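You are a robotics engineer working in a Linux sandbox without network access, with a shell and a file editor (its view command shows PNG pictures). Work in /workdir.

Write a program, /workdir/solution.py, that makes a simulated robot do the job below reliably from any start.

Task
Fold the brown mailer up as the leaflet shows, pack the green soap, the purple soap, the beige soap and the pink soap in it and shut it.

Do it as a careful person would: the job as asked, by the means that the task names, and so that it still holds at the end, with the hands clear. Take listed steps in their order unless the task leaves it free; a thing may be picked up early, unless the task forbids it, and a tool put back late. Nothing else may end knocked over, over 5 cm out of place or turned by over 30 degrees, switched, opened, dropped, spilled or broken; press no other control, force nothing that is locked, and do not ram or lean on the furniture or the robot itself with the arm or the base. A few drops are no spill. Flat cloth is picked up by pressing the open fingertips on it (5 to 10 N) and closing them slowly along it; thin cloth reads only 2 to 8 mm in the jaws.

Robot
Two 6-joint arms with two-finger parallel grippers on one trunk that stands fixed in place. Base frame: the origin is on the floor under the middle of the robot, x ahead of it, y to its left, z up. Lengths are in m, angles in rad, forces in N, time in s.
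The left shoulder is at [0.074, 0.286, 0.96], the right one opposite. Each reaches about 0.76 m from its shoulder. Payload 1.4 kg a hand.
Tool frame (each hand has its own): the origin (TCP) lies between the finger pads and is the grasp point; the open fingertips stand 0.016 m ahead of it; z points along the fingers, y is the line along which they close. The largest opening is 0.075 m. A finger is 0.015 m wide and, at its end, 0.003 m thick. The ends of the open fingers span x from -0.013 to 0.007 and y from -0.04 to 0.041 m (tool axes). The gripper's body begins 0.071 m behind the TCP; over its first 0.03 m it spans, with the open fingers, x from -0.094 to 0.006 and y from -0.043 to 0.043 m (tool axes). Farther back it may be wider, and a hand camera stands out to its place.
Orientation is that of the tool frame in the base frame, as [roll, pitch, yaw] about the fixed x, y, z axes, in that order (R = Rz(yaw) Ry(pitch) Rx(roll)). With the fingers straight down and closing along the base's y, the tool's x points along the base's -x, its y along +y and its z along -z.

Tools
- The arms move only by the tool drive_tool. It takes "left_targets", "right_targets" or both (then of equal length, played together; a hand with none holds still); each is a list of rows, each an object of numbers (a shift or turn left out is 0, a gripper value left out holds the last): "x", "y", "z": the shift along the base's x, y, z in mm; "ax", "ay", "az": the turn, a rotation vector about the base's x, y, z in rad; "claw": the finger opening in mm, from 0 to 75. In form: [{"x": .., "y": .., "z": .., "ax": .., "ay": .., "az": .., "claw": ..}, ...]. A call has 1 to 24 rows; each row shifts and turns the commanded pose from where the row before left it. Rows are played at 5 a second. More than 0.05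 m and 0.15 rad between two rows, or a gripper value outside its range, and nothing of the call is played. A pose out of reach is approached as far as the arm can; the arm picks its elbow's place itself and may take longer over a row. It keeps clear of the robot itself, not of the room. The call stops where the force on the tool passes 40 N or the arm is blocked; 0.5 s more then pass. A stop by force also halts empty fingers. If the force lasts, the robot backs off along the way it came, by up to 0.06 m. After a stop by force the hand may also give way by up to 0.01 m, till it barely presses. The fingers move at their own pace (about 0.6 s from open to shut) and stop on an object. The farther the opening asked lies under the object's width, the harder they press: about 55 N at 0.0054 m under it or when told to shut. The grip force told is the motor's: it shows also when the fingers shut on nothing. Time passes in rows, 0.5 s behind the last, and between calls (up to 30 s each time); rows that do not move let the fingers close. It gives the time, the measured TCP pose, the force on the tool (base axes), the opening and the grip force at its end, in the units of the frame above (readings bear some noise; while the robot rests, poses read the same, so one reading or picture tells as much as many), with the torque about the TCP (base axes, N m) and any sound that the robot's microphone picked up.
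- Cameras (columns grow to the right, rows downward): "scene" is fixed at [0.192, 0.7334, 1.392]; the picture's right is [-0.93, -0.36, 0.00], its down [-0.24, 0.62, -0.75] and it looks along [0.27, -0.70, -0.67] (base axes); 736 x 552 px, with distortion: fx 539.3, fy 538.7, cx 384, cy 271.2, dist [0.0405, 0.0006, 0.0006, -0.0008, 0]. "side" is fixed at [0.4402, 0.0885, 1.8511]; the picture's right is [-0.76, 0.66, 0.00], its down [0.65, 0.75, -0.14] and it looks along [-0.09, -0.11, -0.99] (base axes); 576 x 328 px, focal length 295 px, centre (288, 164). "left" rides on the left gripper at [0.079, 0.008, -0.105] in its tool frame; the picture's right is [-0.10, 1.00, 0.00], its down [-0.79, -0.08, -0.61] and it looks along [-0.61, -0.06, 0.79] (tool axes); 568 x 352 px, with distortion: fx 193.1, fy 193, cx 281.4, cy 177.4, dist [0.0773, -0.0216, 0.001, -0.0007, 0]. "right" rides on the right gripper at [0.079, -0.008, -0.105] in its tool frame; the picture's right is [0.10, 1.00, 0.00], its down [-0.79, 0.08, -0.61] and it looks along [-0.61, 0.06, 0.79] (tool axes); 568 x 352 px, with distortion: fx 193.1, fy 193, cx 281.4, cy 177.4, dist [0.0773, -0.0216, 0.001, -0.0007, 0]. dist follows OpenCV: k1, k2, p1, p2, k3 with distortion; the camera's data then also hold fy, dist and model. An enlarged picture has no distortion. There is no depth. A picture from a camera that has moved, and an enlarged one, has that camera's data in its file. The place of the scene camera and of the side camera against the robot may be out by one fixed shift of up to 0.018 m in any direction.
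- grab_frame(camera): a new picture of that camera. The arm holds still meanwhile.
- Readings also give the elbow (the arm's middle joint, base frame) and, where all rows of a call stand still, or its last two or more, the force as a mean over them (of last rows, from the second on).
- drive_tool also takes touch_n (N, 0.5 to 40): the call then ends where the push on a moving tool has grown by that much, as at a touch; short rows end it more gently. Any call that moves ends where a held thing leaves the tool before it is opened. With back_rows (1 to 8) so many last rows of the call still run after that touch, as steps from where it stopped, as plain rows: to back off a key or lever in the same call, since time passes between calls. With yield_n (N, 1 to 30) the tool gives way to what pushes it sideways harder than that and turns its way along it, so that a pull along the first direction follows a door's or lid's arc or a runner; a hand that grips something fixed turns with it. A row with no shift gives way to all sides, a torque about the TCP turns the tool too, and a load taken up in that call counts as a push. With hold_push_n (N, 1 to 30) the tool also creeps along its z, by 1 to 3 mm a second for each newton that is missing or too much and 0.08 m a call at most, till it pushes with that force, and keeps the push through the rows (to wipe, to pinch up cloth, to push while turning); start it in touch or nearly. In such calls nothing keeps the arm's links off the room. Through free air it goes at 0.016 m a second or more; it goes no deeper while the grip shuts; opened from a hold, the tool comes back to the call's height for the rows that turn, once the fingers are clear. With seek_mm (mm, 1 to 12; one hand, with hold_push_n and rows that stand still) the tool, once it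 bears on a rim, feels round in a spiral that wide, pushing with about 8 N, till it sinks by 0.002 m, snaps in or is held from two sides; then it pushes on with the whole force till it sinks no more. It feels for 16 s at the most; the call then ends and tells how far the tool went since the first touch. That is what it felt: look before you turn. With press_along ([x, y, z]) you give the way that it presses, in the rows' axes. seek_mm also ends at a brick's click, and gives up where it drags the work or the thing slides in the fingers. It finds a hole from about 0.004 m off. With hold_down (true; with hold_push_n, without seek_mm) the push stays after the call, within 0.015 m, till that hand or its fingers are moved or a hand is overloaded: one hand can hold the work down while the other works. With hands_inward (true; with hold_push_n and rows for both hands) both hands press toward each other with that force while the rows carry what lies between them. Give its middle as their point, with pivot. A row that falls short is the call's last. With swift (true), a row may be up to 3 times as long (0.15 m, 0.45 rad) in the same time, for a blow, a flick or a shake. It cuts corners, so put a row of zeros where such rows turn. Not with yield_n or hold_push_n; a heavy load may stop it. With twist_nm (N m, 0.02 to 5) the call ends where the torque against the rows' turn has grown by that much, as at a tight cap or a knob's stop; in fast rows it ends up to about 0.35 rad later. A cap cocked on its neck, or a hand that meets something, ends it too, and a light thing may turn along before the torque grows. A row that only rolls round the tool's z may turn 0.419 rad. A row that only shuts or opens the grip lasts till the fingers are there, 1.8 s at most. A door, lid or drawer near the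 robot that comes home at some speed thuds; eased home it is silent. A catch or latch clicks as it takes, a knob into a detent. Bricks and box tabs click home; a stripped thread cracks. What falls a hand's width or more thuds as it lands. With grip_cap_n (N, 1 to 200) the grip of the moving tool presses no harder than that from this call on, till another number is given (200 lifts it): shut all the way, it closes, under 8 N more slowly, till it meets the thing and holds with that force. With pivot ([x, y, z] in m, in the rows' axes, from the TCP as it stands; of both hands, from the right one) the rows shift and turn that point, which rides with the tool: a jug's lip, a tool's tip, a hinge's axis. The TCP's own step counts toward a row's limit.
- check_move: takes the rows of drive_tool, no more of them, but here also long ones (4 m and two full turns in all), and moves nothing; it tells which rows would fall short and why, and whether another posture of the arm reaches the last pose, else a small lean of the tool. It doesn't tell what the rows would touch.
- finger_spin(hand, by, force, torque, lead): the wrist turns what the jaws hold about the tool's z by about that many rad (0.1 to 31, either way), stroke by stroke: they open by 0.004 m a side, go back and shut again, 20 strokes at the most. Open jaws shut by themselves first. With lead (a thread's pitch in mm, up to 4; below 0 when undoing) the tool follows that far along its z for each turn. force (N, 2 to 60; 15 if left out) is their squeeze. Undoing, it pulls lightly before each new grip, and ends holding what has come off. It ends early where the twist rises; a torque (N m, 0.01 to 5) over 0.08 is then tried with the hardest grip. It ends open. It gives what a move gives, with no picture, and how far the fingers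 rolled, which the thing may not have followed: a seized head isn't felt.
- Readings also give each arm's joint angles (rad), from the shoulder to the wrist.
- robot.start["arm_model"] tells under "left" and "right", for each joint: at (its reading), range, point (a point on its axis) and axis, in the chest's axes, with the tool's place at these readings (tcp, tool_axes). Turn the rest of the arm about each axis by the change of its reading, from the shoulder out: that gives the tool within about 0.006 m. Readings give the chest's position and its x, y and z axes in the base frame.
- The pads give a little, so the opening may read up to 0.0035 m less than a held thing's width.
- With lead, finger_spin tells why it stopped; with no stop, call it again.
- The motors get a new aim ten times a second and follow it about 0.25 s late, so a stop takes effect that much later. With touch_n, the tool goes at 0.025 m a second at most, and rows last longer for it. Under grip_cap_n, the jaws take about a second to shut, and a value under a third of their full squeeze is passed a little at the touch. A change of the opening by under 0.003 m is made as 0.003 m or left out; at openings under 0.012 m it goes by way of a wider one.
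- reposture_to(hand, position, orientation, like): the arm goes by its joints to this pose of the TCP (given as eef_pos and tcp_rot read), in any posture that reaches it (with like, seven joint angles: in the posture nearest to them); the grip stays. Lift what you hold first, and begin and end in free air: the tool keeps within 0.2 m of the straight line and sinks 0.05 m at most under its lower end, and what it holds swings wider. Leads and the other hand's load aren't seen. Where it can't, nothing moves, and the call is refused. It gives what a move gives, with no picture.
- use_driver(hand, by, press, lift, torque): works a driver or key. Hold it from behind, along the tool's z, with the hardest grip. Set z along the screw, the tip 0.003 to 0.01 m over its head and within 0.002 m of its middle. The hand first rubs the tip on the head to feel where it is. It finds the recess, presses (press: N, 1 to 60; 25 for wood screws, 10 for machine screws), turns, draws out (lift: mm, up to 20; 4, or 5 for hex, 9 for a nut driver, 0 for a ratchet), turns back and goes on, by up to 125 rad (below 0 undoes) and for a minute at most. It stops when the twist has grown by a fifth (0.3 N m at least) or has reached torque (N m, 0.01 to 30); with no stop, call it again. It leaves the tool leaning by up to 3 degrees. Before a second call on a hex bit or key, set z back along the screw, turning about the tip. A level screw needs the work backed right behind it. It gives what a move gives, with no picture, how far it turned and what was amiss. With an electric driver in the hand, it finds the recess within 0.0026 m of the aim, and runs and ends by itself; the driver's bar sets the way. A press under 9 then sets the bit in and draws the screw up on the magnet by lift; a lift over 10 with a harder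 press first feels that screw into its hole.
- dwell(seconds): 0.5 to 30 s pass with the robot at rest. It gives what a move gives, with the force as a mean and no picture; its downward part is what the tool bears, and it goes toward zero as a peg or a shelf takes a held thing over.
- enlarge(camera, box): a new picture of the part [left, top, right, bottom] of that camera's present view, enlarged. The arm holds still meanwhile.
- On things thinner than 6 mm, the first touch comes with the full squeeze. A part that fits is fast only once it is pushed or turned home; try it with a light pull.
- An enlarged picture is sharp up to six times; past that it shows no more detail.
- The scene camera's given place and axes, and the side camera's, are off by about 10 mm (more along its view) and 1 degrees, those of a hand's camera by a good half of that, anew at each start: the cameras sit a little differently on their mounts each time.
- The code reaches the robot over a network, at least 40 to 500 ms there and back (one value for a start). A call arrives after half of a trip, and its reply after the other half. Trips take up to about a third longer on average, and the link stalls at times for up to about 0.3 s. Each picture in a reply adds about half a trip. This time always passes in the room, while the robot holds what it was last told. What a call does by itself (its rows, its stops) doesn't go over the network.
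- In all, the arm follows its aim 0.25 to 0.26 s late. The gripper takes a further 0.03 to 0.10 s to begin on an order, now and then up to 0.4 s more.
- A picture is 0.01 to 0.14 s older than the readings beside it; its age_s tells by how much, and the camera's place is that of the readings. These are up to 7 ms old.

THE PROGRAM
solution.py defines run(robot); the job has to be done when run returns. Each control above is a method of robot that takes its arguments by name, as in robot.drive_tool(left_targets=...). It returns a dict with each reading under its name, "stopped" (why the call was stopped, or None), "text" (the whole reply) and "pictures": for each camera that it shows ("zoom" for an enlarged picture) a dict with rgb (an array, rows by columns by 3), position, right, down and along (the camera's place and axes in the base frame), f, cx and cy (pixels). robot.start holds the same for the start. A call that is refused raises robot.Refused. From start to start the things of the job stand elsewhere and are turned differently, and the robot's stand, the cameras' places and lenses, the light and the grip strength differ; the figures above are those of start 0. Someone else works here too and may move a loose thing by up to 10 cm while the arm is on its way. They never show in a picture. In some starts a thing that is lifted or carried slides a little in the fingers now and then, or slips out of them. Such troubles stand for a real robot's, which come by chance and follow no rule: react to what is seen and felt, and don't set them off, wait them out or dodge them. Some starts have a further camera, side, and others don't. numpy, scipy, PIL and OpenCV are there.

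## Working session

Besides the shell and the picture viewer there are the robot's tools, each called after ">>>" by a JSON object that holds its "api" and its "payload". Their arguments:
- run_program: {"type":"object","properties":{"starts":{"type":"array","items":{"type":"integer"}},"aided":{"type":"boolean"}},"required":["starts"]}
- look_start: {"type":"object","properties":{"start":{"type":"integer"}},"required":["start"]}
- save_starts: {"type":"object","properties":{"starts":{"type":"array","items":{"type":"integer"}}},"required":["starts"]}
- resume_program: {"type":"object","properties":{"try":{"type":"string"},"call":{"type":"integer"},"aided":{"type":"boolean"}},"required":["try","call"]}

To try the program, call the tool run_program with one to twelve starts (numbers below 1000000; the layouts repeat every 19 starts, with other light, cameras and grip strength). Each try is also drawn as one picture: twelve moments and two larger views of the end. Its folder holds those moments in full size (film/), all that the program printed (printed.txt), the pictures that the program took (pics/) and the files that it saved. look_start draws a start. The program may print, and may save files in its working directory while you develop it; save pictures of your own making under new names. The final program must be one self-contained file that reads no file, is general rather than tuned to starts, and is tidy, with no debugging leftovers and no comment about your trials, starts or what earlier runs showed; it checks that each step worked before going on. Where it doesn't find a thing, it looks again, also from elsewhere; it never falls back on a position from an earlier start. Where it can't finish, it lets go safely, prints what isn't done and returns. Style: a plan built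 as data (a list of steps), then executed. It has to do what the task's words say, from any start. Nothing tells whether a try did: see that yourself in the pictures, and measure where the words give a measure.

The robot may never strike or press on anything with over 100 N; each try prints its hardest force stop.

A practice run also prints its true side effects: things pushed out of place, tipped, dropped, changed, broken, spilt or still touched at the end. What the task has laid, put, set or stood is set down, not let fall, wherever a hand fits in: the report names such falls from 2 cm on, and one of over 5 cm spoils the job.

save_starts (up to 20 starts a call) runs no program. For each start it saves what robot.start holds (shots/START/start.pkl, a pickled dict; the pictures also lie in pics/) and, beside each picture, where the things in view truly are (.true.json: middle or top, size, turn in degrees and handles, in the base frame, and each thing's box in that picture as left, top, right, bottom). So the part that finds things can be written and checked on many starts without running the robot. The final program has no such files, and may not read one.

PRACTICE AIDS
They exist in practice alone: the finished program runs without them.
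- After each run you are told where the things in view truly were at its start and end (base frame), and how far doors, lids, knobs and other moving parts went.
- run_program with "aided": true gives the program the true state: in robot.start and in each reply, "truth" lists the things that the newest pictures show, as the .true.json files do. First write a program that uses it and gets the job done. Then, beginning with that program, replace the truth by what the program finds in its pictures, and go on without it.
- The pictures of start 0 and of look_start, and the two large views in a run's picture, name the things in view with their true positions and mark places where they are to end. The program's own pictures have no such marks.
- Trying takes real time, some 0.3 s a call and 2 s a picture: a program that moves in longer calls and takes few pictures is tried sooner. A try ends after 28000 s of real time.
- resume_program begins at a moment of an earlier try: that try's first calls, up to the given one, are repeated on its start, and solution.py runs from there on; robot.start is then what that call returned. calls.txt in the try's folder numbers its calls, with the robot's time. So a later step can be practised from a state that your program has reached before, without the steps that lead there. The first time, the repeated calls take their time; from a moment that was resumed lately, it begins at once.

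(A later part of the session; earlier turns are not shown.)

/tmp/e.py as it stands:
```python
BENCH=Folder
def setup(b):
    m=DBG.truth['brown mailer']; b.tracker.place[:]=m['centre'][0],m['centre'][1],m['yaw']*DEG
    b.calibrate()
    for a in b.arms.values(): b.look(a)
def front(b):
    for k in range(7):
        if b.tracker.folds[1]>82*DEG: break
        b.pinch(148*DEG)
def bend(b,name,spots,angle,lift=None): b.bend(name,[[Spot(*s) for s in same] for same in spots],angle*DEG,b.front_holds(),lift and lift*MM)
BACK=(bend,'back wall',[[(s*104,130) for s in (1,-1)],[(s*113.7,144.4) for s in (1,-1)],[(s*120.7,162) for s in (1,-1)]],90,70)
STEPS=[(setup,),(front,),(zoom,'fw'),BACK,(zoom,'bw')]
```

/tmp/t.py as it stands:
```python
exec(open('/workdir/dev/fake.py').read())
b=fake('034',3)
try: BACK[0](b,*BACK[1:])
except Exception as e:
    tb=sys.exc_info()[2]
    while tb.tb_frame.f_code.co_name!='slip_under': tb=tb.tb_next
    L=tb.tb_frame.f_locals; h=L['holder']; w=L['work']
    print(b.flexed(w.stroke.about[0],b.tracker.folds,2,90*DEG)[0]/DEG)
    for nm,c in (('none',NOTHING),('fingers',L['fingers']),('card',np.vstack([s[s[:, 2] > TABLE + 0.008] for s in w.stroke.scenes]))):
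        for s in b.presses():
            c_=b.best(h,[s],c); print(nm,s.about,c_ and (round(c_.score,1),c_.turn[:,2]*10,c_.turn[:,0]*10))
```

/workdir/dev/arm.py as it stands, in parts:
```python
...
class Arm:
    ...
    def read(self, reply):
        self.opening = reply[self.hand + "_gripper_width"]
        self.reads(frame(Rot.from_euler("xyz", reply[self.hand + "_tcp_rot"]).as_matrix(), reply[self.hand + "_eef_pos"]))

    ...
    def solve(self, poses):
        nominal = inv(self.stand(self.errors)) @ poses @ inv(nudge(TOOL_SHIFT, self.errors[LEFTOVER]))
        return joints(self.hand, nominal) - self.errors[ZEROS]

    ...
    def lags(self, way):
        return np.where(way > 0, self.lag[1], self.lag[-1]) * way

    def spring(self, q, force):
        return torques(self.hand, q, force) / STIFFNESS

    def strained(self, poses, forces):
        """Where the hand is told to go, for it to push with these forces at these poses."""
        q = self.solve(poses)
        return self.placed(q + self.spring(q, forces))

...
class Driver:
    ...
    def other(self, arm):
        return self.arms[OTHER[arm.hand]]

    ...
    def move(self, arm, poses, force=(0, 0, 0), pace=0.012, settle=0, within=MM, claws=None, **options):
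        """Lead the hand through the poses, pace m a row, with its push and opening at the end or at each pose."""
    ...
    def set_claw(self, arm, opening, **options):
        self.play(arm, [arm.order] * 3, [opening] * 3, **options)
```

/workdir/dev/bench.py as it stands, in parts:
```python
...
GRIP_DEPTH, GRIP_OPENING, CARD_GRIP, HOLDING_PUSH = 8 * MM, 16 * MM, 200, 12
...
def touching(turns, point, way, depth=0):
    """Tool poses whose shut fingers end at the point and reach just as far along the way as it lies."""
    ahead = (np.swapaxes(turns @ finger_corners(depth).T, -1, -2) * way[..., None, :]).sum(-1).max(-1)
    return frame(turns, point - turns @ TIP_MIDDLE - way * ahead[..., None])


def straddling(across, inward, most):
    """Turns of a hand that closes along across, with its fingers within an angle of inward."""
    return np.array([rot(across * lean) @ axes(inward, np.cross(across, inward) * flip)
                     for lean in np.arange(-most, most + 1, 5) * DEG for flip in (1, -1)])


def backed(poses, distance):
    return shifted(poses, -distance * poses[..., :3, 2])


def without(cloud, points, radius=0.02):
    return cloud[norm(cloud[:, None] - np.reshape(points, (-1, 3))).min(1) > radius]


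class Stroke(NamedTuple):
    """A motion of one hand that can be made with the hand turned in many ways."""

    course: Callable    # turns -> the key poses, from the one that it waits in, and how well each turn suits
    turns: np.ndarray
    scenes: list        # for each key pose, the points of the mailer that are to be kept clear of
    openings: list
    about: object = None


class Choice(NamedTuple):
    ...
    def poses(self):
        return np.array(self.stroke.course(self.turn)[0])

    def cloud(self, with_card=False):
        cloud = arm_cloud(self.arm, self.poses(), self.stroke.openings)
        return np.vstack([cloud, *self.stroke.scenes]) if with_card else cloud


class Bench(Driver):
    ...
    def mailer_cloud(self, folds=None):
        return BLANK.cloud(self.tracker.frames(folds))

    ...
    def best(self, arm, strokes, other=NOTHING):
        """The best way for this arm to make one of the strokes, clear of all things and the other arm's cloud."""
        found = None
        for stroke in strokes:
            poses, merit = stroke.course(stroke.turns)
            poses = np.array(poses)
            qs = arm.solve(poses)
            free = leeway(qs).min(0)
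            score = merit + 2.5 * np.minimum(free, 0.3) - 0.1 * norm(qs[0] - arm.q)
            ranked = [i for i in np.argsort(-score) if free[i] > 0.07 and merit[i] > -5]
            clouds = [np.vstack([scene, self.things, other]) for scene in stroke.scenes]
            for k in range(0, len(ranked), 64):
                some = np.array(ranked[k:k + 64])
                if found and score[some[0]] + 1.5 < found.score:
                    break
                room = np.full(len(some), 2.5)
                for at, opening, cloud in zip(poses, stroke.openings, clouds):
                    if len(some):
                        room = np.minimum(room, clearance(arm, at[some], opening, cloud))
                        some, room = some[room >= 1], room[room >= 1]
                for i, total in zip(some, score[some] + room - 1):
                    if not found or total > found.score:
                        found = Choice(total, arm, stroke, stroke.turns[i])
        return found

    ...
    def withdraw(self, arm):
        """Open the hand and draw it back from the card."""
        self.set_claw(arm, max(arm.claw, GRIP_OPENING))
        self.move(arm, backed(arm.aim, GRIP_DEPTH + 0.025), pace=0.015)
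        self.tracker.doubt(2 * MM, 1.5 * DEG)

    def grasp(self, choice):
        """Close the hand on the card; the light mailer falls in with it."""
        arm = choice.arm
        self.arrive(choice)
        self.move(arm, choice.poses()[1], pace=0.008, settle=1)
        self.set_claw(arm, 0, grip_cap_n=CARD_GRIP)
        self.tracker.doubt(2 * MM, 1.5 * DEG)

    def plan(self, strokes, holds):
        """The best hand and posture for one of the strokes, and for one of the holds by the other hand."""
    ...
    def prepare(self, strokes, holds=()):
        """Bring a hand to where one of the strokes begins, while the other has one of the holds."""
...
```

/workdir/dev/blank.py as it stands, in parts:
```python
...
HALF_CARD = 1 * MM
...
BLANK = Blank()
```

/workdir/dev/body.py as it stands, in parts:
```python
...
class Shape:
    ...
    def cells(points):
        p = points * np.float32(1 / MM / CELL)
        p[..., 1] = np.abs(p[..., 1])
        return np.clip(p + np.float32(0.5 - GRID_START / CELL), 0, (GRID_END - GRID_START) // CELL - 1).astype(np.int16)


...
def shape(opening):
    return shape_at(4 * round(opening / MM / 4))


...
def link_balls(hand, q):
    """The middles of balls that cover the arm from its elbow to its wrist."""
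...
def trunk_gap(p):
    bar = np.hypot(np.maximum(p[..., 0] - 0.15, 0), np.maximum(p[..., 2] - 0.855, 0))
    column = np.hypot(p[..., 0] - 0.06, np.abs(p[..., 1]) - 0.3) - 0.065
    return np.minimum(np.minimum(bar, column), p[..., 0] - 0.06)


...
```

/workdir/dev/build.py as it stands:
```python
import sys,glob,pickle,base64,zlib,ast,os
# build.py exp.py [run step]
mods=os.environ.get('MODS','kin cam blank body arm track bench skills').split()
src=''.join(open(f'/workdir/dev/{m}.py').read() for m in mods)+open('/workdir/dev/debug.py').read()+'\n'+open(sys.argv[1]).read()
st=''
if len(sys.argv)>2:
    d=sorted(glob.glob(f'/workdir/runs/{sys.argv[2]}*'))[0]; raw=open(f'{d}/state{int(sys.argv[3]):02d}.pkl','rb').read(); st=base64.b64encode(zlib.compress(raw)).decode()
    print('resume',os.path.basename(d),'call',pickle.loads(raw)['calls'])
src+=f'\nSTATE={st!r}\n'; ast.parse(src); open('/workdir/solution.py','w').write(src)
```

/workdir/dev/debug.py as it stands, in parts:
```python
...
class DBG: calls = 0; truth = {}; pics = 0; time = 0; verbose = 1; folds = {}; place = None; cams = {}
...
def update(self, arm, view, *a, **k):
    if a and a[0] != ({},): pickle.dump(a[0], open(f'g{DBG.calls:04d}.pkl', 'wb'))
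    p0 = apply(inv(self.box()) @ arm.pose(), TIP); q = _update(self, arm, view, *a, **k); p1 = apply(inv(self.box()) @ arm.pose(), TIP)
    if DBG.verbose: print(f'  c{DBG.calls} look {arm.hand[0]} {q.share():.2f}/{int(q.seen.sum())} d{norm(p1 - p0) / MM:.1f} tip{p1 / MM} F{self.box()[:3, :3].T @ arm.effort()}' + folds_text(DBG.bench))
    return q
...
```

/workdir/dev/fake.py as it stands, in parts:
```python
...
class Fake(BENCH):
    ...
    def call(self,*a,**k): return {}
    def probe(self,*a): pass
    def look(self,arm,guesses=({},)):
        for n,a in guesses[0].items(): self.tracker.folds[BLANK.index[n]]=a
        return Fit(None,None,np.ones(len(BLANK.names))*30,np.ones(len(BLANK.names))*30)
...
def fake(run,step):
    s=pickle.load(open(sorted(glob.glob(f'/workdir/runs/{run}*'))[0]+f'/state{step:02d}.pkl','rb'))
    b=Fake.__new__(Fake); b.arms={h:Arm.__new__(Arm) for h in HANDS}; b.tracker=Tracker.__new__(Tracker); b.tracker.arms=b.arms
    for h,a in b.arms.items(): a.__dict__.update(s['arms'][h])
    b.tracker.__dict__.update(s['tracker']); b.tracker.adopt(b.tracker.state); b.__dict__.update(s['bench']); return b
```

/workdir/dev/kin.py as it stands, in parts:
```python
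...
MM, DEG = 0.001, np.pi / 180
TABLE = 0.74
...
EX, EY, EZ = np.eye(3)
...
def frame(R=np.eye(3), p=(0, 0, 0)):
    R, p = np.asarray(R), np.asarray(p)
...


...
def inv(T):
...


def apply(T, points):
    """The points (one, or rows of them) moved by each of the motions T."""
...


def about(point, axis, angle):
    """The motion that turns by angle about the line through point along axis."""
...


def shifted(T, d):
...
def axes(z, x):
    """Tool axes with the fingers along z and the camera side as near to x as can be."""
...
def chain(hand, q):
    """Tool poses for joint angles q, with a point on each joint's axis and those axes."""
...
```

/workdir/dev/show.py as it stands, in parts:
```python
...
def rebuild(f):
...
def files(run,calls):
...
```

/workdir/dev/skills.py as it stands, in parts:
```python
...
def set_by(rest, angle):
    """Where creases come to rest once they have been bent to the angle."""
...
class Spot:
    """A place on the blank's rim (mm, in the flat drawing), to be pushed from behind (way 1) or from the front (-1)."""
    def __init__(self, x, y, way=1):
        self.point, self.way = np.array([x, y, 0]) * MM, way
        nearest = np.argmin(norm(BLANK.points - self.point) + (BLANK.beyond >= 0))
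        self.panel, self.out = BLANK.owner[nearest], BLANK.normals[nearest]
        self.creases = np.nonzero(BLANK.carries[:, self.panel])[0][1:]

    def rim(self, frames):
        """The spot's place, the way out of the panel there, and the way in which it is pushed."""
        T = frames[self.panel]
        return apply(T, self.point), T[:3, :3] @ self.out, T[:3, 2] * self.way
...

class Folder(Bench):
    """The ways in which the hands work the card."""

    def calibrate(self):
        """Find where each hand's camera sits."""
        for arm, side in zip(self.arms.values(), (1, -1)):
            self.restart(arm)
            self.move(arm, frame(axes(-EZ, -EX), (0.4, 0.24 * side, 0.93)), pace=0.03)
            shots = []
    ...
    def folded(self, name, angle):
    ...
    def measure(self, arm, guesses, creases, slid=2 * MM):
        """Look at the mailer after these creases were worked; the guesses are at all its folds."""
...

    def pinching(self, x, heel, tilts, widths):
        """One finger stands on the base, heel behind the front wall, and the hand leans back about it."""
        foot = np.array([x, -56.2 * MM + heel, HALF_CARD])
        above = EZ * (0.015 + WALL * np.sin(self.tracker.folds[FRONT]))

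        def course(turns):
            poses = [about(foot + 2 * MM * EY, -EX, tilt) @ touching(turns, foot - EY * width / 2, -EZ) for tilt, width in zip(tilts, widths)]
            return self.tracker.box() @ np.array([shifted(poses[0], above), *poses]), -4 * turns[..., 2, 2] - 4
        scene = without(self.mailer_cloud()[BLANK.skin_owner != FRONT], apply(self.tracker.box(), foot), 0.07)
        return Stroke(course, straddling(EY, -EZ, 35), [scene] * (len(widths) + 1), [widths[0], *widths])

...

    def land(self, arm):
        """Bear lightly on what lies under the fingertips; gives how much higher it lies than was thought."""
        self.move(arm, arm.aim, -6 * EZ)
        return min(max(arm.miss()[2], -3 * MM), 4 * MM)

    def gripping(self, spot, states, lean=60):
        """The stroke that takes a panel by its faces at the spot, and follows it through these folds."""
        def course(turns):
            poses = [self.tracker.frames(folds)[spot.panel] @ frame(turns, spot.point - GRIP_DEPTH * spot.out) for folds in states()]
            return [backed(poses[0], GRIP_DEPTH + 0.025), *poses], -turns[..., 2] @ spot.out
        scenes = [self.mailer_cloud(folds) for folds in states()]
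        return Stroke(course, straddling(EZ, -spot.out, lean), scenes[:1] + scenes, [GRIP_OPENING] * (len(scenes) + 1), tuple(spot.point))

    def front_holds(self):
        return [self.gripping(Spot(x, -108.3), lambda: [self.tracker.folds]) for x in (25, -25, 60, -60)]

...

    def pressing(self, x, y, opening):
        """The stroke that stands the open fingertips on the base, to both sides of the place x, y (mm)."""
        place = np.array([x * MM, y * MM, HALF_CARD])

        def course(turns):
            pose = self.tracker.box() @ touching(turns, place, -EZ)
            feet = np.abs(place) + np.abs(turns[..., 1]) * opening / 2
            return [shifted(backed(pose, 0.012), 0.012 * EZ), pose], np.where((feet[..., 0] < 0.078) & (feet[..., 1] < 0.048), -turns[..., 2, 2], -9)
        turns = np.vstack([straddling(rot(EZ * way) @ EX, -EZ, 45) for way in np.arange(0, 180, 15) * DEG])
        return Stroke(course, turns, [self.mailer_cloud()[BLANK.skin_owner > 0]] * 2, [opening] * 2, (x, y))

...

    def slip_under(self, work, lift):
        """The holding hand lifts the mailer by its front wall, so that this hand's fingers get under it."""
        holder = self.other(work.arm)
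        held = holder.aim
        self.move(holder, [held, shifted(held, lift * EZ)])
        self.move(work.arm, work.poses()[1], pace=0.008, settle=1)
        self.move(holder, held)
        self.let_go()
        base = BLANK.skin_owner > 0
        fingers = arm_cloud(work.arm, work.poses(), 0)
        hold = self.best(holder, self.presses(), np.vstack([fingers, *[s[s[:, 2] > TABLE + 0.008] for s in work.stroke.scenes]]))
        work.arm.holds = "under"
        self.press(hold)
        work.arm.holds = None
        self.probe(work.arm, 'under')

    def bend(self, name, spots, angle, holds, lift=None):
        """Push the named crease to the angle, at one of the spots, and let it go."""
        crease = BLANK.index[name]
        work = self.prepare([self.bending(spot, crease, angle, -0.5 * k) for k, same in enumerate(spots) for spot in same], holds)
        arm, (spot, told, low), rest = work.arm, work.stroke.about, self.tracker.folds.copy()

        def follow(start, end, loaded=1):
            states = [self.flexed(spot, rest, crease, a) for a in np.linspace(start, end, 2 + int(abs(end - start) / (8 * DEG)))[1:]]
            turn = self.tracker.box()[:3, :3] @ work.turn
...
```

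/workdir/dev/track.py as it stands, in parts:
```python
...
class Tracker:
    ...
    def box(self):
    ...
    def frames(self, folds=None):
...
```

>>> {"api": "resume_program", "payload": {"try": "034_start11", "call": 76, "aided": true}}

```text
start 11: the program ran to its end; ended at 168 s after 28 calls; force stops 0; side effects: sampler is still touched; picture: runs/039_start11/film.png
truly, at the start (base frame, m): brown mailer middle [0.373, 0.154, 0.741], turned -109.0 degrees; green soap middle [0.428, -0.239, 0.754], turned 149.0 degrees; brown mailer inside top [0.377, 0.152, 0.742], turned -109.0 degrees; purple soap middle [0.358, -0.204, 0.754], turned 152.0 degrees; beige soap middle [0.396, -0.303, 0.754], turned 155.0 degrees; pink soap middle [0.326, -0.269, 0.754], turned 158.0 degrees; green soap tray middle [0.377, -0.254, 0.745], turned 154.0 degrees; brown mailer right front ear middle [0.261, 0.077, 0.741], turned to -0.0 degrees (shut 90.0, open 0.0); brown mailer right wall top middle [0.327, 0.019, 0.741], turned to 0.0 degrees (shut 90.0, open 0.0); brown mailer right inner wall middle [0.318, -0.008, 0.741], turned to 0.0 degrees (shut 90.0, open 0.0); brown mailer right outer wall middle [0.337, 0.046, 0.741], turned to -0.0 degrees (shut 90.0, open 0.0); brown mailer right back ear middle [0.415, 0.024, 0.741], turned to 0.0 degrees (shut 90.0, open 0.0); brown mailer front wall middle [0.295, 0.18, 0.741], turned to 0.0 degrees (shut 90.0, open 0.0); brown mailer back wall middle [0.451, 0.127, 0.741], turned to -0.0 degrees (shut 90.0, open 0.0); brown mailer right lid wing middle [0.498, 0.009, 0.741], turned to 0.0 degrees (shut 90.0, open 0.0); brown mailer left front ear middle [0.332, 0.283, 0.741], turned to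 -0.0 degrees (shut 90.0, open 0.0)
truly, at the end (base frame, m): brown mailer middle [0.366, 0.156, 0.741], turned -106.0 degrees; green soap middle [0.428, -0.239, 0.754], turned 149.0 degrees; brown mailer inside top [0.37, 0.155, 0.742], turned -106.0 degrees; purple soap middle [0.358, -0.204, 0.754], turned 152.0 degrees; beige soap middle [0.396, -0.303, 0.754], turned 155.0 degrees; pink soap middle [0.326, -0.269, 0.754], turned 158.0 degrees; brown mailer front wall middle [0.31, 0.172, 0.767], turned to 84.6 degrees (shut 90.0, open 0.0); brown mailer right lid wing middle [0.498, 0.017, 0.742], turned to 1.4 degrees (shut 90.0, open 0.0); brown mailer right back ear middle [0.414, 0.028, 0.741], turned to 0.0 degrees (shut 90.0, open 0.0); brown mailer back wall middle [0.446, 0.132, 0.741], turned to -0.0 degrees (shut 90.0, open 0.0); brown mailer right front ear middle [0.275, 0.07, 0.765], turned to -11.4 degrees (shut 90.0, open 0.0); brown mailer right outer wall middle [0.334, 0.047, 0.741], turned to 0.0 degrees (shut 90.0, open 0.0); brown mailer left front ear middle [0.336, 0.277, 0.766], turned to -11.2 degrees (shut 90.0, open 0.0); brown mailer left outer wall middle [0.398, 0.265, 0.742], turned to 0.7 degrees (shut 90.0, open 0.0); brown mailer lid middle [0.523, 0.11, 0.741], turned to 0.1 degrees (shut 90.0, open 0.0); brown mailer right wall top middle [0.326, 0.019, 0.741], turned to -0.0 degrees (shut 90.0, open 0.0)
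truly, parts that move: brown mailer right front ear turns from 90 (shut) to 0 (open) degrees: -0 at the start, -11.4 to -0 on the way, -11.4 at the end; brown mailer right wall top turns from 90 (shut) to 0 (open) degrees: 0 at the start, 0 to 0 on the way, -0 at the end; brown mailer right inner wall turns from 90 (shut) to 0 (open) degrees: 0 at the start, 0 to 0 on the way, -0 at the end; brown mailer right outer wall turns from 90 (shut) to 0 (open) degrees: -0 at the start, -0 to 0.1 on the way, 0 at the end; brown mailer right back ear turns from 90 (shut) to 0 (open) degrees: 0 at the start, 0 to 0 on the way, 0 at the end; brown mailer front wall turns from 90 (shut) to 0 (open) degrees: 0 at the start, 0 to 87.3 on the way, 84.6 at the end; brown mailer back wall turns from 90 (shut) to 0 (open) degrees: -0 at the start, -0 to 0.6 on the way, -0 at the end; brown mailer right lid wing turns from 90 (shut) to 0 (open) degrees: 0 at the start, 0 to 1.7 on the way, 1.4 at the end
== 3 c76 t0 real0 cpu0 bend back wall 90 70
  c76 arrive l s3.1 z[ -1   1 -10] x[10  0 -1]
  c79 look l 0.91/147 d2.9 tip[-58.5 -64.4  58. ] F[-0.   1.4 -2.2] fw=83~1(85) rfe=-9~1(-11) lfe=0~8(-11) M(372, 149, 741, -108, 0) est[ 376.9  150.  -107.8]
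  c84 arrive r s1.8 z[-7  3 -7] x[ -1 -10  -3]
  c86 look r 0.94/156 d1.5 tip[141.  160.1  19.4] F[-1.7  0.1 -0.5] fw=83~1(82) M(372, 150, 741, -108, 0) est[ 376.9  149.5 -107.4]
  c95 arrive l s2.3 z[ 0  5 -9] x[ 0 -9 -5]
  c97 look l 0.68/187 d9.5 tip[ -2.9 -11.   22.8] F[-0.1  3.3 -7. ] fw=83~1(85) rwg=0~0(2) lfe=-10~1(-11) M(366, 155, 743, -107, 1) est[ 368.3  151.5 -106.7]
   !! c102 left hand out of reach, approached as far as the arm can: row 2 (row 2: the arm would meet the robot's body; short by 0.021 m and 0.07 rad)
^^^^^^^^^^^^^^^^^^^^^^^^^^^^^^^^^^^^^^^^^^^^^^^^^^^^^^^^^^^^^^^^^^^^^^^^^^^^^^^^^^^^^^^^^^
  File "solution.py", line 1226, in bend
    self.slip_under(work, lift)
    ~~~~~~~~~~~~~~~^^^^^^^^^^^^
  File "solution.py", line 1210, in slip_under
    self.press(hold)
    ~~~~~~~~~~^^^^^^
  File "solution.py", line 1195, in press
    self.move(choice.arm, shifted(choice.arm.aim, self.land(choice.arm) * EZ), -20 * EZ)
    ~~~~~~~~~^^^^^^^^^^^^^^^^^^^^^^^^^^^^^^^^^^^^^^^^^^^^^^^^^^^^^^^^^^^^^^^^^^^^^^^^^^^
  File "solution.py", line 624, in move
    self.play(arm, orders + orders[-1:], np.interp([*at, at[-1]], np.arange(len(poses)), claws), **options)
    ~~~~~~~~~^^^^^^^^^^^^^^^^^^^^^^^^^^^^^^^^^^^^^^^^^^^^^^^^^^^^^^^^^^^^^^^^^^^^^^^^^^^^^^^^^^^^^^^^^^^^^^
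  File "solution.py", line 609, in play
    raise Trouble(reply["stopped"] or "the arm fell short")
<run_path>.Trouble: the arm fell short

== end c104 t168 real73
```

```bash
cd /workdir && python3 - <<'EOF'
s=open('dev/bench.py').read()
s=s.replace("""    about: object = None
""","""    about: object = None
    press: float = 0    # how hard the hand bears down
""")
s=s.replace("""                room = np.full(len(some), 2.5)
""","""                told = arm.strained(poses[1:, some], -stroke.press * EZ)
                room = np.minimum(trunk_gap(apply(told, shape(stroke.openings[-1]).hull)).min((0, 2)) / (8 * MM), 2.5)
""")
open('dev/bench.py','w').write(s)
s=open('dev/skills.py').read()
s=s.replace("[opening] * 2, (x, y))","[opening] * 2, (x, y), 20)").replace("[widths[0], *widths])","[widths[0], *widths], press=20)").replace("tuple(spot.point))","tuple(spot.point), HOLDING_PUSH)")
open('dev/skills.py','w').write(s)
EOF
python3 /tmp/t.py; python3 dev/build.py /tmp/e.py 034 3
```

```text
   l s3.1 z[ -1   1 -10] x[10  0 -1] at[-61 -60  28]
   r s1.8 z[-7  3 -7] x[ -1 -10  -3] at[116 163  -1]
   l s1.8 z[ 0  5 -9] x[ 0 -9 -5] at[-40 -12   4]
resume 034_start11 call 76
```

>>> {"api": "resume_program", "payload": {"try": "039_start11", "call": 76, "aided": true}}

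```text
start 11: the program ran to its end; ended at 168 s after 28 calls; force stops 0; side effects: sampler is still touched; sampler right dust is still touched; picture: runs/040_start11/film.png
truly, at the start (base frame, m): brown mailer middle [0.373, 0.154, 0.741], turned -109.0 degrees; green soap middle [0.428, -0.239, 0.754], turned 149.0 degrees; brown mailer inside top [0.377, 0.152, 0.742], turned -109.0 degrees; purple soap middle [0.358, -0.204, 0.754], turned 152.0 degrees; beige soap middle [0.396, -0.303, 0.754], turned 155.0 degrees; pink soap middle [0.326, -0.269, 0.754], turned 158.0 degrees; green soap tray middle [0.377, -0.254, 0.745], turned 154.0 degrees; brown mailer right front ear middle [0.261, 0.077, 0.741], turned to -0.0 degrees (shut 90.0, open 0.0); brown mailer right wall top middle [0.327, 0.019, 0.741], turned to 0.0 degrees (shut 90.0, open 0.0); brown mailer right inner wall middle [0.318, -0.008, 0.741], turned to 0.0 degrees (shut 90.0, open 0.0); brown mailer right outer wall middle [0.337, 0.046, 0.741], turned to -0.0 degrees (shut 90.0, open 0.0); brown mailer right back ear middle [0.415, 0.024, 0.741], turned to 0.0 degrees (shut 90.0, open 0.0); brown mailer front wall middle [0.295, 0.18, 0.741], turned to 0.0 degrees (shut 90.0, open 0.0); brown mailer back wall middle [0.451, 0.127, 0.741], turned to -0.0 degrees (shut 90.0, open 0.0); brown mailer right lid wing middle [0.498, 0.009, 0.741], turned to 0.0 degrees (shut 90.0, open 0.0); brown mailer left front ear middle [0.332, 0.283, 0.741], turned to -0.0 degrees (shut 90.0, open 0.0)
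truly, at the end (base frame, m): brown mailer middle [0.367, 0.156, 0.741], turned -107.0 degrees; green soap middle [0.428, -0.239, 0.754], turned 149.0 degrees; brown mailer inside top [0.371, 0.154, 0.742], turned -107.0 degrees; purple soap middle [0.358, -0.204, 0.754], turned 152.0 degrees; beige soap middle [0.396, -0.303, 0.754], turned 155.0 degrees; pink soap middle [0.326, -0.269, 0.754], turned 158.0 degrees; brown mailer right lid wing middle [0.496, 0.015, 0.746], turned to 2.6 degrees (shut 90.0, open 0.0); brown mailer front wall middle [0.311, 0.173, 0.767], turned to 84.6 degrees (shut 90.0, open 0.0); brown mailer right back ear middle [0.412, 0.028, 0.742], turned to 0.1 degrees (shut 90.0, open 0.0); brown mailer back wall middle [0.446, 0.131, 0.742], turned to 1.8 degrees (shut 90.0, open 0.0); brown mailer right front ear middle [0.274, 0.071, 0.765], turned to -11.4 degrees (shut 90.0, open 0.0); brown mailer right outer wall middle [0.333, 0.047, 0.741], turned to 0.0 degrees (shut 90.0, open 0.0); brown mailer left front ear middle [0.338, 0.278, 0.766], turned to -11.2 degrees (shut 90.0, open 0.0); brown mailer left outer wall middle [0.4, 0.264, 0.742], turned to 0.9 degrees (shut 90.0, open 0.0); brown mailer lid middle [0.523, 0.107, 0.745], turned to 0.7 degrees (shut 90.0, open 0.0); brown mailer right wall top middle [0.325, 0.019, 0.741], turned to -0.0 degrees (shut 90.0, open 0.0)
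truly, parts that move: brown mailer right front ear turns from 90 (shut) to 0 (open) degrees: -0 at the start, -11.4 to -0 on the way, -11.4 at the end; brown mailer right wall top turns from 90 (shut) to 0 (open) degrees: 0 at the start, 0 to 0 on the way, -0 at the end; brown mailer right inner wall turns from 90 (shut) to 0 (open) degrees: 0 at the start, 0 to 0 on the way, -0 at the end; brown mailer right outer wall turns from 90 (shut) to 0 (open) degrees: -0 at the start, -0 to 0.1 on the way, 0 at the end; brown mailer right back ear turns from 90 (shut) to 0 (open) degrees: 0 at the start, 0 to 0.1 on the way, 0.1 at the end; brown mailer front wall turns from 90 (shut) to 0 (open) degrees: 0 at the start, 0 to 87 on the way, 84.6 at the end; brown mailer back wall turns from 90 (shut) to 0 (open) degrees: -0 at the start, -0 to 1.8 on the way, 1.8 at the end; brown mailer right lid wing turns from 90 (shut) to 0 (open) degrees: 0 at the start, 0 to 2.6 on the way, 2.6 at the end
== 3 c76 t0 real0 cpu0 bend back wall 90 70
  c76 arrive l s3.1 z[ -1   1 -10] x[10  0 -1]
  c79 look l 0.92/144 d2.7 tip[-58.  -64.9  57.3] F[-0.2  1.2 -1.3] fw=83~1(85) rfe=-9~1(-11) lfe=0~8(-11) M(372, 149, 741, -108, 0) est[ 377.   150.  -107.8]
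  c84 arrive r s1.8 z[-7  3 -7] x[ -1 -10  -3]
  c86 look r 0.94/159 d2.4 tip[143.2 160.6  18.4] F[-1.7  0.1 -0.3] M(371, 152, 741, -108, 0) est[ 376.3  150.7 -107.2]
  c95 arrive l s2.0 z[ 0  4 -9] x[ 0 -9 -4]
  c97 look l 0.75/281 d7.2 tip[ -0.7 -13.5  22.9] F[-0.2  3.3 -8.4] rwg=0~0(2) lfe=-11~1(-11) M(367, 155, 743, -108, 1) est[ 372.3  152.8 -107.3]
   !! c102 left hand out of reach, approached as far as the arm can: row 2 (row 2: the arm would meet the robot's body; short by 0.012 m and 0.035 rad)
^^^^^^^^^^^^^^^^^^^^^^^^^^^^^^^^^^^^^^^^^^^^^^^^^^^^^^^^^^^^^^^^^^^^^^^^^^^^^^^^^^^^^^^^^^
  File "solution.py", line 1228, in bend
    self.slip_under(work, lift)
    ~~~~~~~~~~~~~~~^^^^^^^^^^^^
  File "solution.py", line 1212, in slip_under
    self.press(hold)
    ~~~~~~~~~~^^^^^^
  File "solution.py", line 1197, in press
    self.move(choice.arm, shifted(choice.arm.aim, self.land(choice.arm) * EZ), -20 * EZ)
    ~~~~~~~~~^^^^^^^^^^^^^^^^^^^^^^^^^^^^^^^^^^^^^^^^^^^^^^^^^^^^^^^^^^^^^^^^^^^^^^^^^^^
  File "solution.py", line 624, in move
    self.play(arm, orders + orders[-1:], np.interp([*at, at[-1]], np.arange(len(poses)), claws), **options)
    ~~~~~~~~~^^^^^^^^^^^^^^^^^^^^^^^^^^^^^^^^^^^^^^^^^^^^^^^^^^^^^^^^^^^^^^^^^^^^^^^^^^^^^^^^^^^^^^^^^^^^^^
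  File "solution.py", line 609, in play
    raise Trouble(reply["stopped"] or "the arm fell short")
<run_path>.Trouble: the arm fell short

== end c104 t168 real78
```

```bash
cd /workdir && cat > /tmp/t.py <<'EOF'
exec(open('/workdir/dev/fake.py').read())
from show import rebuild,files
for run in ('039','040'):
    d,tr,arm,v=rebuild(files(run,[97])[0]); tr.update(arm,v)
    T=shifted(backed(shifted(arm.aim,-0.012*EZ),-0.012),0*EZ); q=arm.solve(T); o=q+arm.spring(q,-20*EZ)+arm.lags(np.sign(arm.spring(q,-20*EZ)))
    for nm,qq in (('free',q),('strained',q+arm.spring(q,-20*EZ)),('lag',o)):
        P=chain('left',qq)[0]; h=apply(P,shape(.07).hull); g=trunk_gap(h); i=g.argmin(); print(nm,g.min()*1e3,h[i]*1e3,shape(.07).hull[i]*1e3,trunk_gap(link_balls('left',qq))*1e3-48)
EOF
python3 /tmp/t.py; grep -l "robot's body" runs/*/printed.txt; ls runs/*/probe*.pkl; cat dev/e2.py | head -40
```

```text
free 44.77890453820324 [194.8 193.3 822.4] [ 108.  -12. -134.] [  2.9  28.9  54.9  80.8 106.8 132.8 167.5 181.  126.3]
strained 0.0 [148.8 203.2 829.9] [  98.  -26. -132.] [ 21.8  41.9  61.9  81.9 102.  114.3 136.7 144.2  88.9]
lag 0.0 [143.8 204.2 828.3] [  92.  -30. -128.] [ 26.2  44.7  63.1  81.5  99.9 108.2 129.2 135.9  80.7]
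free 49.140573867213625 [199.1 192.5 832.6] [ 110.  -12. -130.] [  7.6  36.3  65.   93.6 122.3 151.  183.4 195.2 139.7]
strained 5.1231932774225 [155.1 210.6 832.5] [ 110.  -16. -126.] [ 26.2  49.2  72.3  95.4 118.5 131.6 154.2 161.4 105.8]
lag 0.0 [149.3 205.8 834.9] [ 102.  -26. -126.] [ 30.9  52.3  73.7  95.1 116.5 124.9 146.2 152.6  97. ]
runs/007_start11/printed.txt
runs/017_start11/printed.txt
runs/018_start11/printed.txt
runs/023_start11/printed.txt
runs/039_start11/printed.txt
runs/040_start11/printed.txt
runs/023_start11/probe.pkl
exec_src=None
BENCH=Folder
def setup(b):
    m=DBG.truth['brown mailer']; b.tracker.place[:]=m['centre'][0],m['centre'][1],m['yaw']*DEG
    b.calibrate()
    for a in b.arms.values(): b.look(a)
def prying(b,name,spot,lean,top=55):
    def course(turns):
        edge,out,normal=b.rim(spot,b.tracker.folds)
        land=touching(turns,edge-HALF_CARD*EZ+5*MM*out,-EZ)
        poses=[shifted(land,0.015*EZ),land]
        z=turns[...,2]; along=np.cross(out,EZ)
        tilt=np.arctan2(-z@out,-z[...,2])
        merit=3*np.abs(turns[...,1]@out)-3*np.abs(z@along)-np.abs(tilt-lean*DEG)/(8*DEG)
        return poses,merit
    states=[b.folded(**{name:a*DEG}) for a in (0,0)]
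    return Stroke(course,[without(b.mailer_cloud(f),b.rim(spot,f)[0]) for f in states],[0*EZ,-15*b.rim(spot,states[0])[1]])
def prep(b):
    c=b.prepare([prying(b,'front wall',np.array([-22,-108.3])*MM,0)],[(0,0.02),(0,0.035)]); b.work=(c.arm.hand,c.turn)
def trial(b,lean,push,top,pace,down=-2,roll=0):
    name='front wall'; spot=np.array([-22,-108.3])*MM; arm=b.arms[b.work[0]]; DBG.verbose=0
    i=BLANK.index[name]; b.tracker.folds[i]=0
    edge,out,normal=b.rim(spot,b.tracker.folds); turn=rot(np.cross(EZ,out)*lean*DEG)@rot(EZ*roll*DEG)@b.work[1]
    at=touching(turn,edge+HALF_CARD*EZ*0,-out,1*MM); at=shifted(at,EZ*(touching(turn,edge-HALF_CARD*EZ,-EZ)[2,3]-at[2,3])); land=shifted(at,4*MM*out)
    b.move(arm,shifted(land,0.01*EZ+2*MM*out),settle=1)
    b.move(arm,land,-2*EZ,pace=0.005)
    b.move(arm,[at,at],[-2*EZ-4*out,down*EZ-push*out],pace=0.004)
    L=lambda:f'{apply(inv(b.tracker.box())@arm.pose(),TIP)/MM}{b.tracker.box()[:3,:3].T@arm.effort()}'
    o=L()
    hinge=apply(b.tracker.frames()[i],BLANK.crease[i]); axis=b.tracker.frames()[i][:3,:3]@BLANK.axis[i]
    poses=[];forces=[]; lever=norm(np.cross(edge-hinge,axis))
    for a in np.linspace(0,top,4)[1:]*DEG:
        M=about(hinge,axis,a); poses.append(shifted(at,apply(M,edge)-edge))
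        forces.append(M[:3,:3]@(-push*out+EZ*0.17/lever*min(1,a/DEG/20)))
    b.move(arm,poses,forces,pace=pace)
    o+=' > '+L(); b.shoot(arm); o+=f" {DBG.fresh.get(name)}"; b.call('dwell',seconds=2); b.shoot(arm); o+=f" {DBG.fresh.get(name)}"
    b.move(arm,shifted(arm.aim,0.012*out)); b.tracker.doubt(2*MM,DEG); b.look(arm)
    print('   ',o,DBG.fresh.get(name))
STEPS=[(setup,),(prep,)]+[(trial,*a) for a in [(0,10,14,0.012),(0,15,14,0.012),(0,10,14,0.003),(10,10,14,0.012),(20,10,14,0.012),(-10,10,14,0.012),(0,6,14,0.012),(10,15,14,0.005,0),(0,10,14,0.012,-2,30),(30,10,14,0.012),(45,10,14,0.012)]]
```

```bash
cd /workdir && sed -i 's|.min((0, 2)) / (8 \* MM), 2.5)|.min((0, 2)) / (25 * MM), 2.5)|' dev/bench.py && cat > /tmp/t.py <<'EOF'
exec(open('/workdir/dev/fake.py').read())
b=fake('034',3)
BACK[0](b,*BACK[1:])
EOF
python3 /tmp/t.py; python3 dev/build.py /tmp/e.py 034 3
```

```text
   l s3.1 z[ -1   1 -10] x[10  0 -1] at[-61 -60  28]
   r s1.8 z[-7  3 -7] x[ -1 -10  -3] at[116 163  -1]
   l s1.6 z[ 0  4 -9] x[ 0 -9 -4] at[-40 -12   4]
resume 034_start11 call 76
```

>>> {"api": "resume_program", "payload": {"try": "039_start11", "call": 76, "aided": true}}

```text
start 11: the program ran to its end; ended at 153 s after 18 calls; force stops 0; side effects: sampler right dust is still touched; picture: runs/041_start11/film.png
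truly, at the start (base frame, m): brown mailer middle [0.373, 0.154, 0.741], turned -109.0 degrees; green soap middle [0.428, -0.239, 0.754], turned 149.0 degrees; brown mailer inside top [0.377, 0.152, 0.742], turned -109.0 degrees; purple soap middle [0.358, -0.204, 0.754], turned 152.0 degrees; beige soap middle [0.396, -0.303, 0.754], turned 155.0 degrees; pink soap middle [0.326, -0.269, 0.754], turned 158.0 degrees; green soap tray middle [0.377, -0.254, 0.745], turned 154.0 degrees; brown mailer right front ear middle [0.261, 0.077, 0.741], turned to -0.0 degrees (shut 90.0, open 0.0); brown mailer right wall top middle [0.327, 0.019, 0.741], turned to 0.0 degrees (shut 90.0, open 0.0); brown mailer right inner wall middle [0.318, -0.008, 0.741], turned to 0.0 degrees (shut 90.0, open 0.0); brown mailer right outer wall middle [0.337, 0.046, 0.741], turned to -0.0 degrees (shut 90.0, open 0.0); brown mailer right back ear middle [0.415, 0.024, 0.741], turned to 0.0 degrees (shut 90.0, open 0.0); brown mailer front wall middle [0.295, 0.18, 0.741], turned to 0.0 degrees (shut 90.0, open 0.0); brown mailer back wall middle [0.451, 0.127, 0.741], turned to -0.0 degrees (shut 90.0, open 0.0); brown mailer right lid wing middle [0.498, 0.009, 0.741], turned to 0.0 degrees (shut 90.0, open 0.0); brown mailer left front ear middle [0.332, 0.283, 0.741], turned to -0.0 degrees (shut 90.0, open 0.0)
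truly, at the end (base frame, m): brown mailer middle [0.367, 0.155, 0.744], turned -107.0 degrees; green soap middle [0.428, -0.239, 0.754], turned 149.0 degrees; brown mailer inside top [0.371, 0.154, 0.745], turned -107.0 degrees; purple soap middle [0.358, -0.204, 0.754], turned 152.0 degrees; beige soap middle [0.396, -0.303, 0.754], turned 155.0 degrees; pink soap middle [0.326, -0.269, 0.754], turned 158.0 degrees; brown mailer right lid wing middle [0.496, 0.013, 0.75], turned to 1.7 degrees (shut 90.0, open 0.0); brown mailer front wall middle [0.311, 0.173, 0.769], turned to 84.6 degrees (shut 90.0, open 0.0); brown mailer left front ear middle [0.339, 0.278, 0.765], turned to -11.2 degrees (shut 90.0, open 0.0); brown mailer right back ear middle [0.412, 0.027, 0.748], turned to 0.0 degrees (shut 90.0, open 0.0); brown mailer left outer wall middle [0.402, 0.263, 0.742], turned to 1.1 degrees (shut 90.0, open 0.0); brown mailer lid middle [0.524, 0.106, 0.748], turned to 0.2 degrees (shut 90.0, open 0.0); brown mailer left wall top middle [0.41, 0.291, 0.742], turned to 0.2 degrees (shut 90.0, open 0.0); brown mailer tuck flap middle [0.598, 0.082, 0.75], turned to 0.0 degrees (shut 90.0, open 0.0); brown mailer left inner wall middle [0.419, 0.318, 0.742], turned to 0.1 degrees (shut 90.0, open 0.0); brown mailer back wall middle [0.446, 0.13, 0.746], turned to 0.5 degrees (shut 90.0, open 0.0)
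truly, parts that move: brown mailer right front ear turns from 90 (shut) to 0 (open) degrees: -0 at the start, -11.4 to -0 on the way, -11.4 at the end; brown mailer right wall top turns from 90 (shut) to 0 (open) degrees: 0 at the start, 0 to 0 on the way, -0 at the end; brown mailer right inner wall turns from 90 (shut) to 0 (open) degrees: 0 at the start, 0 to 0 on the way, -0 at the end; brown mailer right outer wall turns from 90 (shut) to 0 (open) degrees: -0 at the start, -0 to 0.1 on the way, 0.1 at the end; brown mailer right back ear turns from 90 (shut) to 0 (open) degrees: 0 at the start, 0 to 0 on the way, 0 at the end; brown mailer front wall turns from 90 (shut) to 0 (open) degrees: 0 at the start, 0 to 87.7 on the way, 84.6 at the end; brown mailer back wall turns from 90 (shut) to 0 (open) degrees: -0 at the start, -0 to 0.5 on the way, 0.5 at the end; brown mailer right lid wing turns from 90 (shut) to 0 (open) degrees: 0 at the start, 0 to 1.7 on the way, 1.7 at the end
== 3 c76 t0 real0 cpu0 bend back wall 90 70
  c76 arrive l s3.1 z[ -1   1 -10] x[10  0 -1]
  c79 look l 0.95/132 d2.7 tip[-58.2 -65.6  57.8] F[-0.   1.4 -2. ] fw=83~1(85) rfe=-9~1(-11) lfe=0~8(-11) M(372, 149, 741, -108, 0) est[ 377.1  150.  -107.8]
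  c84 arrive r s1.8 z[-7  3 -7] x[ -1 -10  -3]
  c86 look r 0.94/158 d2.5 tip[141.7 163.1  19.8] F[-2.   0.2 -0.6] M(369, 151, 741, -108, 0) est[ 375.5  150.9 -107.3]
*s) for s in same] for same in spots],angle*DEG,b.front_holds(),lift and lift*MM)
                                            ~~~~~~^^^^^^^^^^^^^^^^^^^^^^^^^^^^^^^^^^^^^^^^^^^^^^^^^^^^^^^^^^^^^^^^^^^^^^^^^^^^^^^^^^^^^^^^^^^^^^
  File "solution.py", line 1228, in bend
    self.slip_under(work, lift)
    ~~~~~~~~~~~~~~~^^^^^^^^^^^^
  File "solution.py", line 1212, in slip_under
    self.press(hold)
    ~~~~~~~~~~^^^^^^
  File "solution.py", line 1195, in press
    self.arrive(choice)
    ~~~~~~~~~~~^^^^^^^^
  File "solution.py", line 1305, in arrive
    if DBG.verbose: print(f'  c{DBG.calls} arrive', describe(self, c))
                                                    ~~~~~~~~^^^^^^^^^
  File "solution.py", line 1301, in describe
    R = b.tracker.box()[:3, :3].T @ c.poses()[0][:3, :3]
                                    ^^^^^^^
AttributeError: 'NoneType' object has no attribute 'poses'

== end c94 t152 real57
```

```bash
cd /workdir && cat > /tmp/t.py <<'EOF'
exec(open('/workdir/dev/fake.py').read())
b=fake('034',3); b.tracker.place[:]=1,0,0; E=BLANK.index['right back ear']
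def free(th,ph,xy,depth):
    f=b.tracker.folds.copy(); f[2]=th*DEG; f[E]=ph*DEG; fr=b.tracker.frames(f); cl=BLANK.cloud(fr)
    al=np.arange(-20,91,10); out=[]
    for flip in (0,1):
        s=''
        for a in al:
            z=-np.array([np.cos(a*DEG),np.sin(a*DEG),0]); T=fr[E]@frame(axes(z,np.cross(EZ,z)*(1-2*flip)),np.array([*xy,0])*MM-16*MM*z)
            h=shape(.008); hull=apply(T,h.hull); c=h.cells(apply(inv(T),cl[BLANK.skin_owner!=E]))
            g=min((hull[h.behind_tips,2]-TABLE).min(),float(h.gap[c[:,0],c[:,1],c[:,2]].min()))/MM
            s+=str(int(np.clip(g/3,0,9))) if g>0 else '.'
        out.append(s)
    return ' '.join(out)
for xy in ((118,82),):
  print(xy)
  for th in (0,30,60,90,120,140,149):
    print(th,' | '.join(f'{ph}: '+free(th,ph,xy,0) for ph in ((30,50,70,85) if th<50 else (0,30,60,85) if th<95 else (0,-15,-30,-45))))
EOF
python3 /tmp/t.py
```

```text
(118, 82)
0 30: 45630....... 0355543..... | 50: 999983...... 89999994.... | 70: 9999993..... 99999998.... | 85: 9999996..... 999999990...
30 30: ..4773...... ....27883... | 50: 289995...... ..3999992... | 70: 2799993..... ..3899991... | 85: 3899996..... ..3899990...
60 0: ............ ........4... | 30: ....43...... ......583... | 60: ...7971..... .....2792... | 85: ..28996..... .....0690...
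90 0: ............ .......54... | 30: ............ .......43... | 60: ......1..... ........0... | 85: ......6..... ............
120 0: ............ ........4... | -15: .....2...... .......53... | -30: ....43...... ......583... | -45: ...295...... .....5993...
140 0: ............ ............ | -15: ....02...... .......43... | -30: ...673...... .....4883... | -45: .08995...... ...279993...
149 0: ............ ............ | -15: ....22...... ......033... | -30: ..4773...... ....26783... | -45: .79995...... ..1699993...
```

```bash
cd /workdir && cp dev/skills.py dev/old/skills_press2.py && python3 - <<'EOF'
s=open('dev/skills.py').read()
a=s.index("    def pinching"); b=s.index("    def land")
s=s[:a]+'''    def pinching(self, spot, heel, tilts, widths):
        """One finger stands heel behind the spot's crease, and the hand leans back about it."""
        foot = np.array([0, heel, HALF_CARD])
        above = EZ * (0.015 + spot.length * np.sin(self.tracker.folds[spot.panel]))

        def course(turns):
            poses = [about(foot + 2 * MM * EY, -EX, tilt) @ touching(turns, foot - EY * width / 2, -EZ) for tilt, width in zip(tilts, widths)]
            return self.tracker.box() @ spot.root @ np.array([shifted(poses[0], above), *poses]), -4 * turns[..., 2, 2] - 4
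        scene = without(self.mailer_cloud()[BLANK.skin_owner != spot.panel], apply(self.tracker.box() @ spot.root, foot), 0.07)
        return Stroke(course, straddling(EY, -EZ, 35), [scene] * (len(widths) + 1), [widths[0], *widths], press=20)

    def pinch(self, spots, top, setting=0):
        """Take a panel a stretch further toward the angle top, between one finger on its rim and one behind its crease."""
        rest, panel, length = self.tracker.folds.copy(), spots[0].panel, spots[0].length
        flat, heel = rest[panel] < 8 * DEG, min(46 * MM, 67 * MM - length * np.cos(rest[panel]))
        tilts = np.linspace(-2, 36 if flat else 46, 5) * DEG
        angles = tilts + np.arcsin(np.minimum(np.sin(rest[panel]) + heel / length * np.sin(tilts), max(0.85, np.sin(rest[panel]))))
        if angles[-1] - tilts[-1] > 50 * DEG:
            angles = np.r_[angles, np.linspace(angles[-1], top if heel > 36 * MM else 130 * DEG, 4)[1:]]
            tilts = np.r_[tilts, [tilts[-1]] * 3]
        across = angles - tilts
        widths = np.where(across < np.pi / 2, heel * np.cos(tilts) + length * np.cos(across), heel * np.sin(angles) / np.sin(np.maximum(across, 1)))
        widths = np.r_[widths[0] + 7 * MM, widths - MM]
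        work = self.prepare([self.pinching(spot, heel, np.r_[tilts[0], tilts], widths) for spot in spots])
        arm, poses = work.arm, work.poses()
        self.move(arm, poses[1], pace=0.008)
        poses = shifted(poses, self.land(arm) * EZ)
        self.move(arm, poses[2], -9 * EZ, claws=widths[1] - 5 * MM * flat, grip_cap_n=9 if flat else 30)
        self.set_claw(arm, arm.claw)
        if flat:
            self.move(arm, poses[2], -20 * EZ)
            self.set_claw(arm, widths[1] - 14 * MM, grip_cap_n=6)
        self.move(arm, poses[2:], np.outer(np.interp(angles / DEG, [120, 150], [-20, -24]), EZ), claws=None if flat else widths[1:])
        self.probe(arm, 'up')
        if angles[-1] == top and setting:
            self.call("dwell", seconds=setting)
        self.move(arm, poses[:1:-1][1:], -7 * EZ, claws=np.minimum(widths[::-1][1:-1] + 8 * MM, widths[0]))
        self.move(arm, poses[0], claws=widths[0])
        self.measure(arm, [set_by(rest, self.folded(BLANK.names[panel], angles[-1])), rest], np.nonzero(BLANK.carries[panel])[0], 5 * MM)

'''+s[b:]
s=s.replace("""        self.creases = np.nonzero(BLANK.carries[:, self.panel])[0][1:]
""","""        self.creases = np.nonzero(BLANK.carries[:, self.panel])[0][1:]
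        outward = BLANK.outward[self.panel]
        self.length = (self.point - BLANK.crease[self.panel]) @ outward
        self.root = frame(axes(EZ, np.cross(EZ, outward)), self.point - self.length * outward)
""")
s=s.replace("""    def front_holds(self):""","""    def twist(self, spots, name, angle, press=4):
        \"\"\"Bend the named crease to the angle by a grip on a panel that it carries; the table takes the reaction.\"\"\"
        crease, rest = BLANK.index[name], self.tracker.folds.copy()

        def states(count=3):
            return [self.folded(name, a) for a in np.linspace(self.tracker.folds[crease], angle, count)]
        work, _ = self.plan([self.gripping(spot, states) for spot in spots], ())
        arm = work.arm
        self.grasp(work)
        poses = np.array(self.gripping(work.stroke.about, lambda: states(12)).course(work.turn)[0])[1:]
        self.move(arm, poses, np.outer(np.interp([f[crease] / DEG for f in states(12)], [45, 90], [-press, -12]), EZ))
        self.probe(arm, 'twisted')
        rest = set_by(rest, states()[-1])
        self.move(arm, poses[[folds[crease] >= rest[crease] for folds in states(12)]][::-1], -2 * EZ)
        self.withdraw(arm)
        self.measure(arm, [rest, self.tracker.folds], work.stroke.about.creases)

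    def front_holds(self):""").replace("tuple(spot.point), HOLDING_PUSH)","spot, HOLDING_PUSH)")
s=s.replace("[self.gripping(Spot(x, -108.3), lambda: [self.tracker.folds]) for x in (25, -25, 60, -60)]","[self.gripping(spot, lambda: [self.tracker.folds]) for spot in FRONT_RIM]")
s=s.replace("class Folder(Bench):","FRONT_RIM = [Spot(x, -108.3) for x in (25, -25, 56, -56)]\n\n\nclass Folder(Bench):")
a=s.index("    def pressing"); b=s.index("    def bend(")
s=s[:a]+'''    def slip_under(self, work, lift):
        """The holding hand lifts the mailer by its front wall, so that this hand's fingers get under it."""
        holder = self.other(work.arm)
        held, push = holder.aim, holder.force
        self.move(holder, [held, shifted(held, lift * EZ)])
        self.move(work.arm, work.poses()[1], pace=0.008, settle=1)
        self.move(holder, [held, held], [0 * EZ, push])

'''+s[b:]
open('dev/skills.py','w').write(s)
EOF
cat > dev/e0.py <<'EOF'
BENCH=Folder
def setup(b):
    m=DBG.truth['brown mailer']; b.tracker.place[:]=m['centre'][0],m['centre'][1],m['yaw']*DEG
    b.calibrate()
    for a in b.arms.values(): b.look(a)
def up(b,spots,rest,top,setting=0):
    for k in range(7):
        if b.tracker.folds[spots[0].panel]>rest*DEG: break
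        b.pinch(spots,top*DEG,setting)
def bend(b,name,spots,angle,lift=None): b.bend(name,[[Spot(*s) for s in same] for same in spots],angle*DEG,b.front_holds(),lift and lift*MM)
def ear(b,s): up(b,[Spot(s*136,77)],74,145)
EARS=[Spot(s*x,y) for s in (1,-1) for x,y in ((110,105),(124,98))]
def back(b):
    for k in range(3):
        b.twist(EARS,'back wall',min(b.tracker.folds[2]+55*DEG,92*DEG))
FRONTWALL=(up,FRONT_RIM,82,148,12)
EOF
cat > /tmp/t.py <<'EOF'
exec(open('/workdir/dev/fake.py').read())
b=fake('034',3)
for f,*a in [(ear,1),(ear,-1),(back,)]:
    print(f.__name__,a)
    try: f(b,*a)
    except Trouble as e: print(e)
    print(b.tracker.folds/DEG)
EOF
python3 /tmp/t.py
```

```text
ear [1]
   l s2.2 z[  0   1 -10] x[  0 -10  -1] at[106  77   0]
   l s2.2 z[  0   1 -10] x[  0 -10  -1] at[103  77   0]
   l s2.2 z[  0   1 -10] x[  0 -10  -1] at[93 77  0]
   l s2.2 z[  0   1 -10] x[  0 -10  -1] at[76 77  0]
[ 0.  82.4  0.   0.   0.  77.  -9.1  0.   0.   0.   0.   0.   0.3  0.   0.   0.   0. ]
ear [-1]
   l s2.2 z[  0   0 -10] x[  0 -10   0] at[-106   78    0]
   l s2.2 z[  0   0 -10] x[  0 -10   0] at[-103   78    0]
   l s2.2 z[  0   1 -10] x[  0 -10  -1] at[-93  77   0]
   l s2.2 z[  0   1 -10] x[  0 -10  -1] at[-76  77   0]
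[ 0.  82.4  0.   0.   0.  77.  -9.1  0.   0.   0.   0.  77.   0.3  0.   0.   0.   0. ]
back []
   r s1.3 z[ -2  -2 -10] x[  0 -10   2] at[89 88 20]
   l s2.8 z[  2  -1 -10] x[ -1 -10   1] at[-89  71  31]
no hand gets there
[ 0.  82.4 40.3  0.   0.  77.  -9.1  0.   0.   0.   0.  77.   0.3  0.   0.   0.   0. ]
```

```bash
cd /workdir && (cat dev/e0.py; echo "STEPS=[(setup,),FRONTWALL,(zoom,'fw'),(ear,1),(ear,-1),(zoom,'ears'),(back,),(zoom,'bw')]") > /tmp/e.py; python3 dev/build.py /tmp/e.py 034 3
```

```text
resume 034_start11 call 76
```

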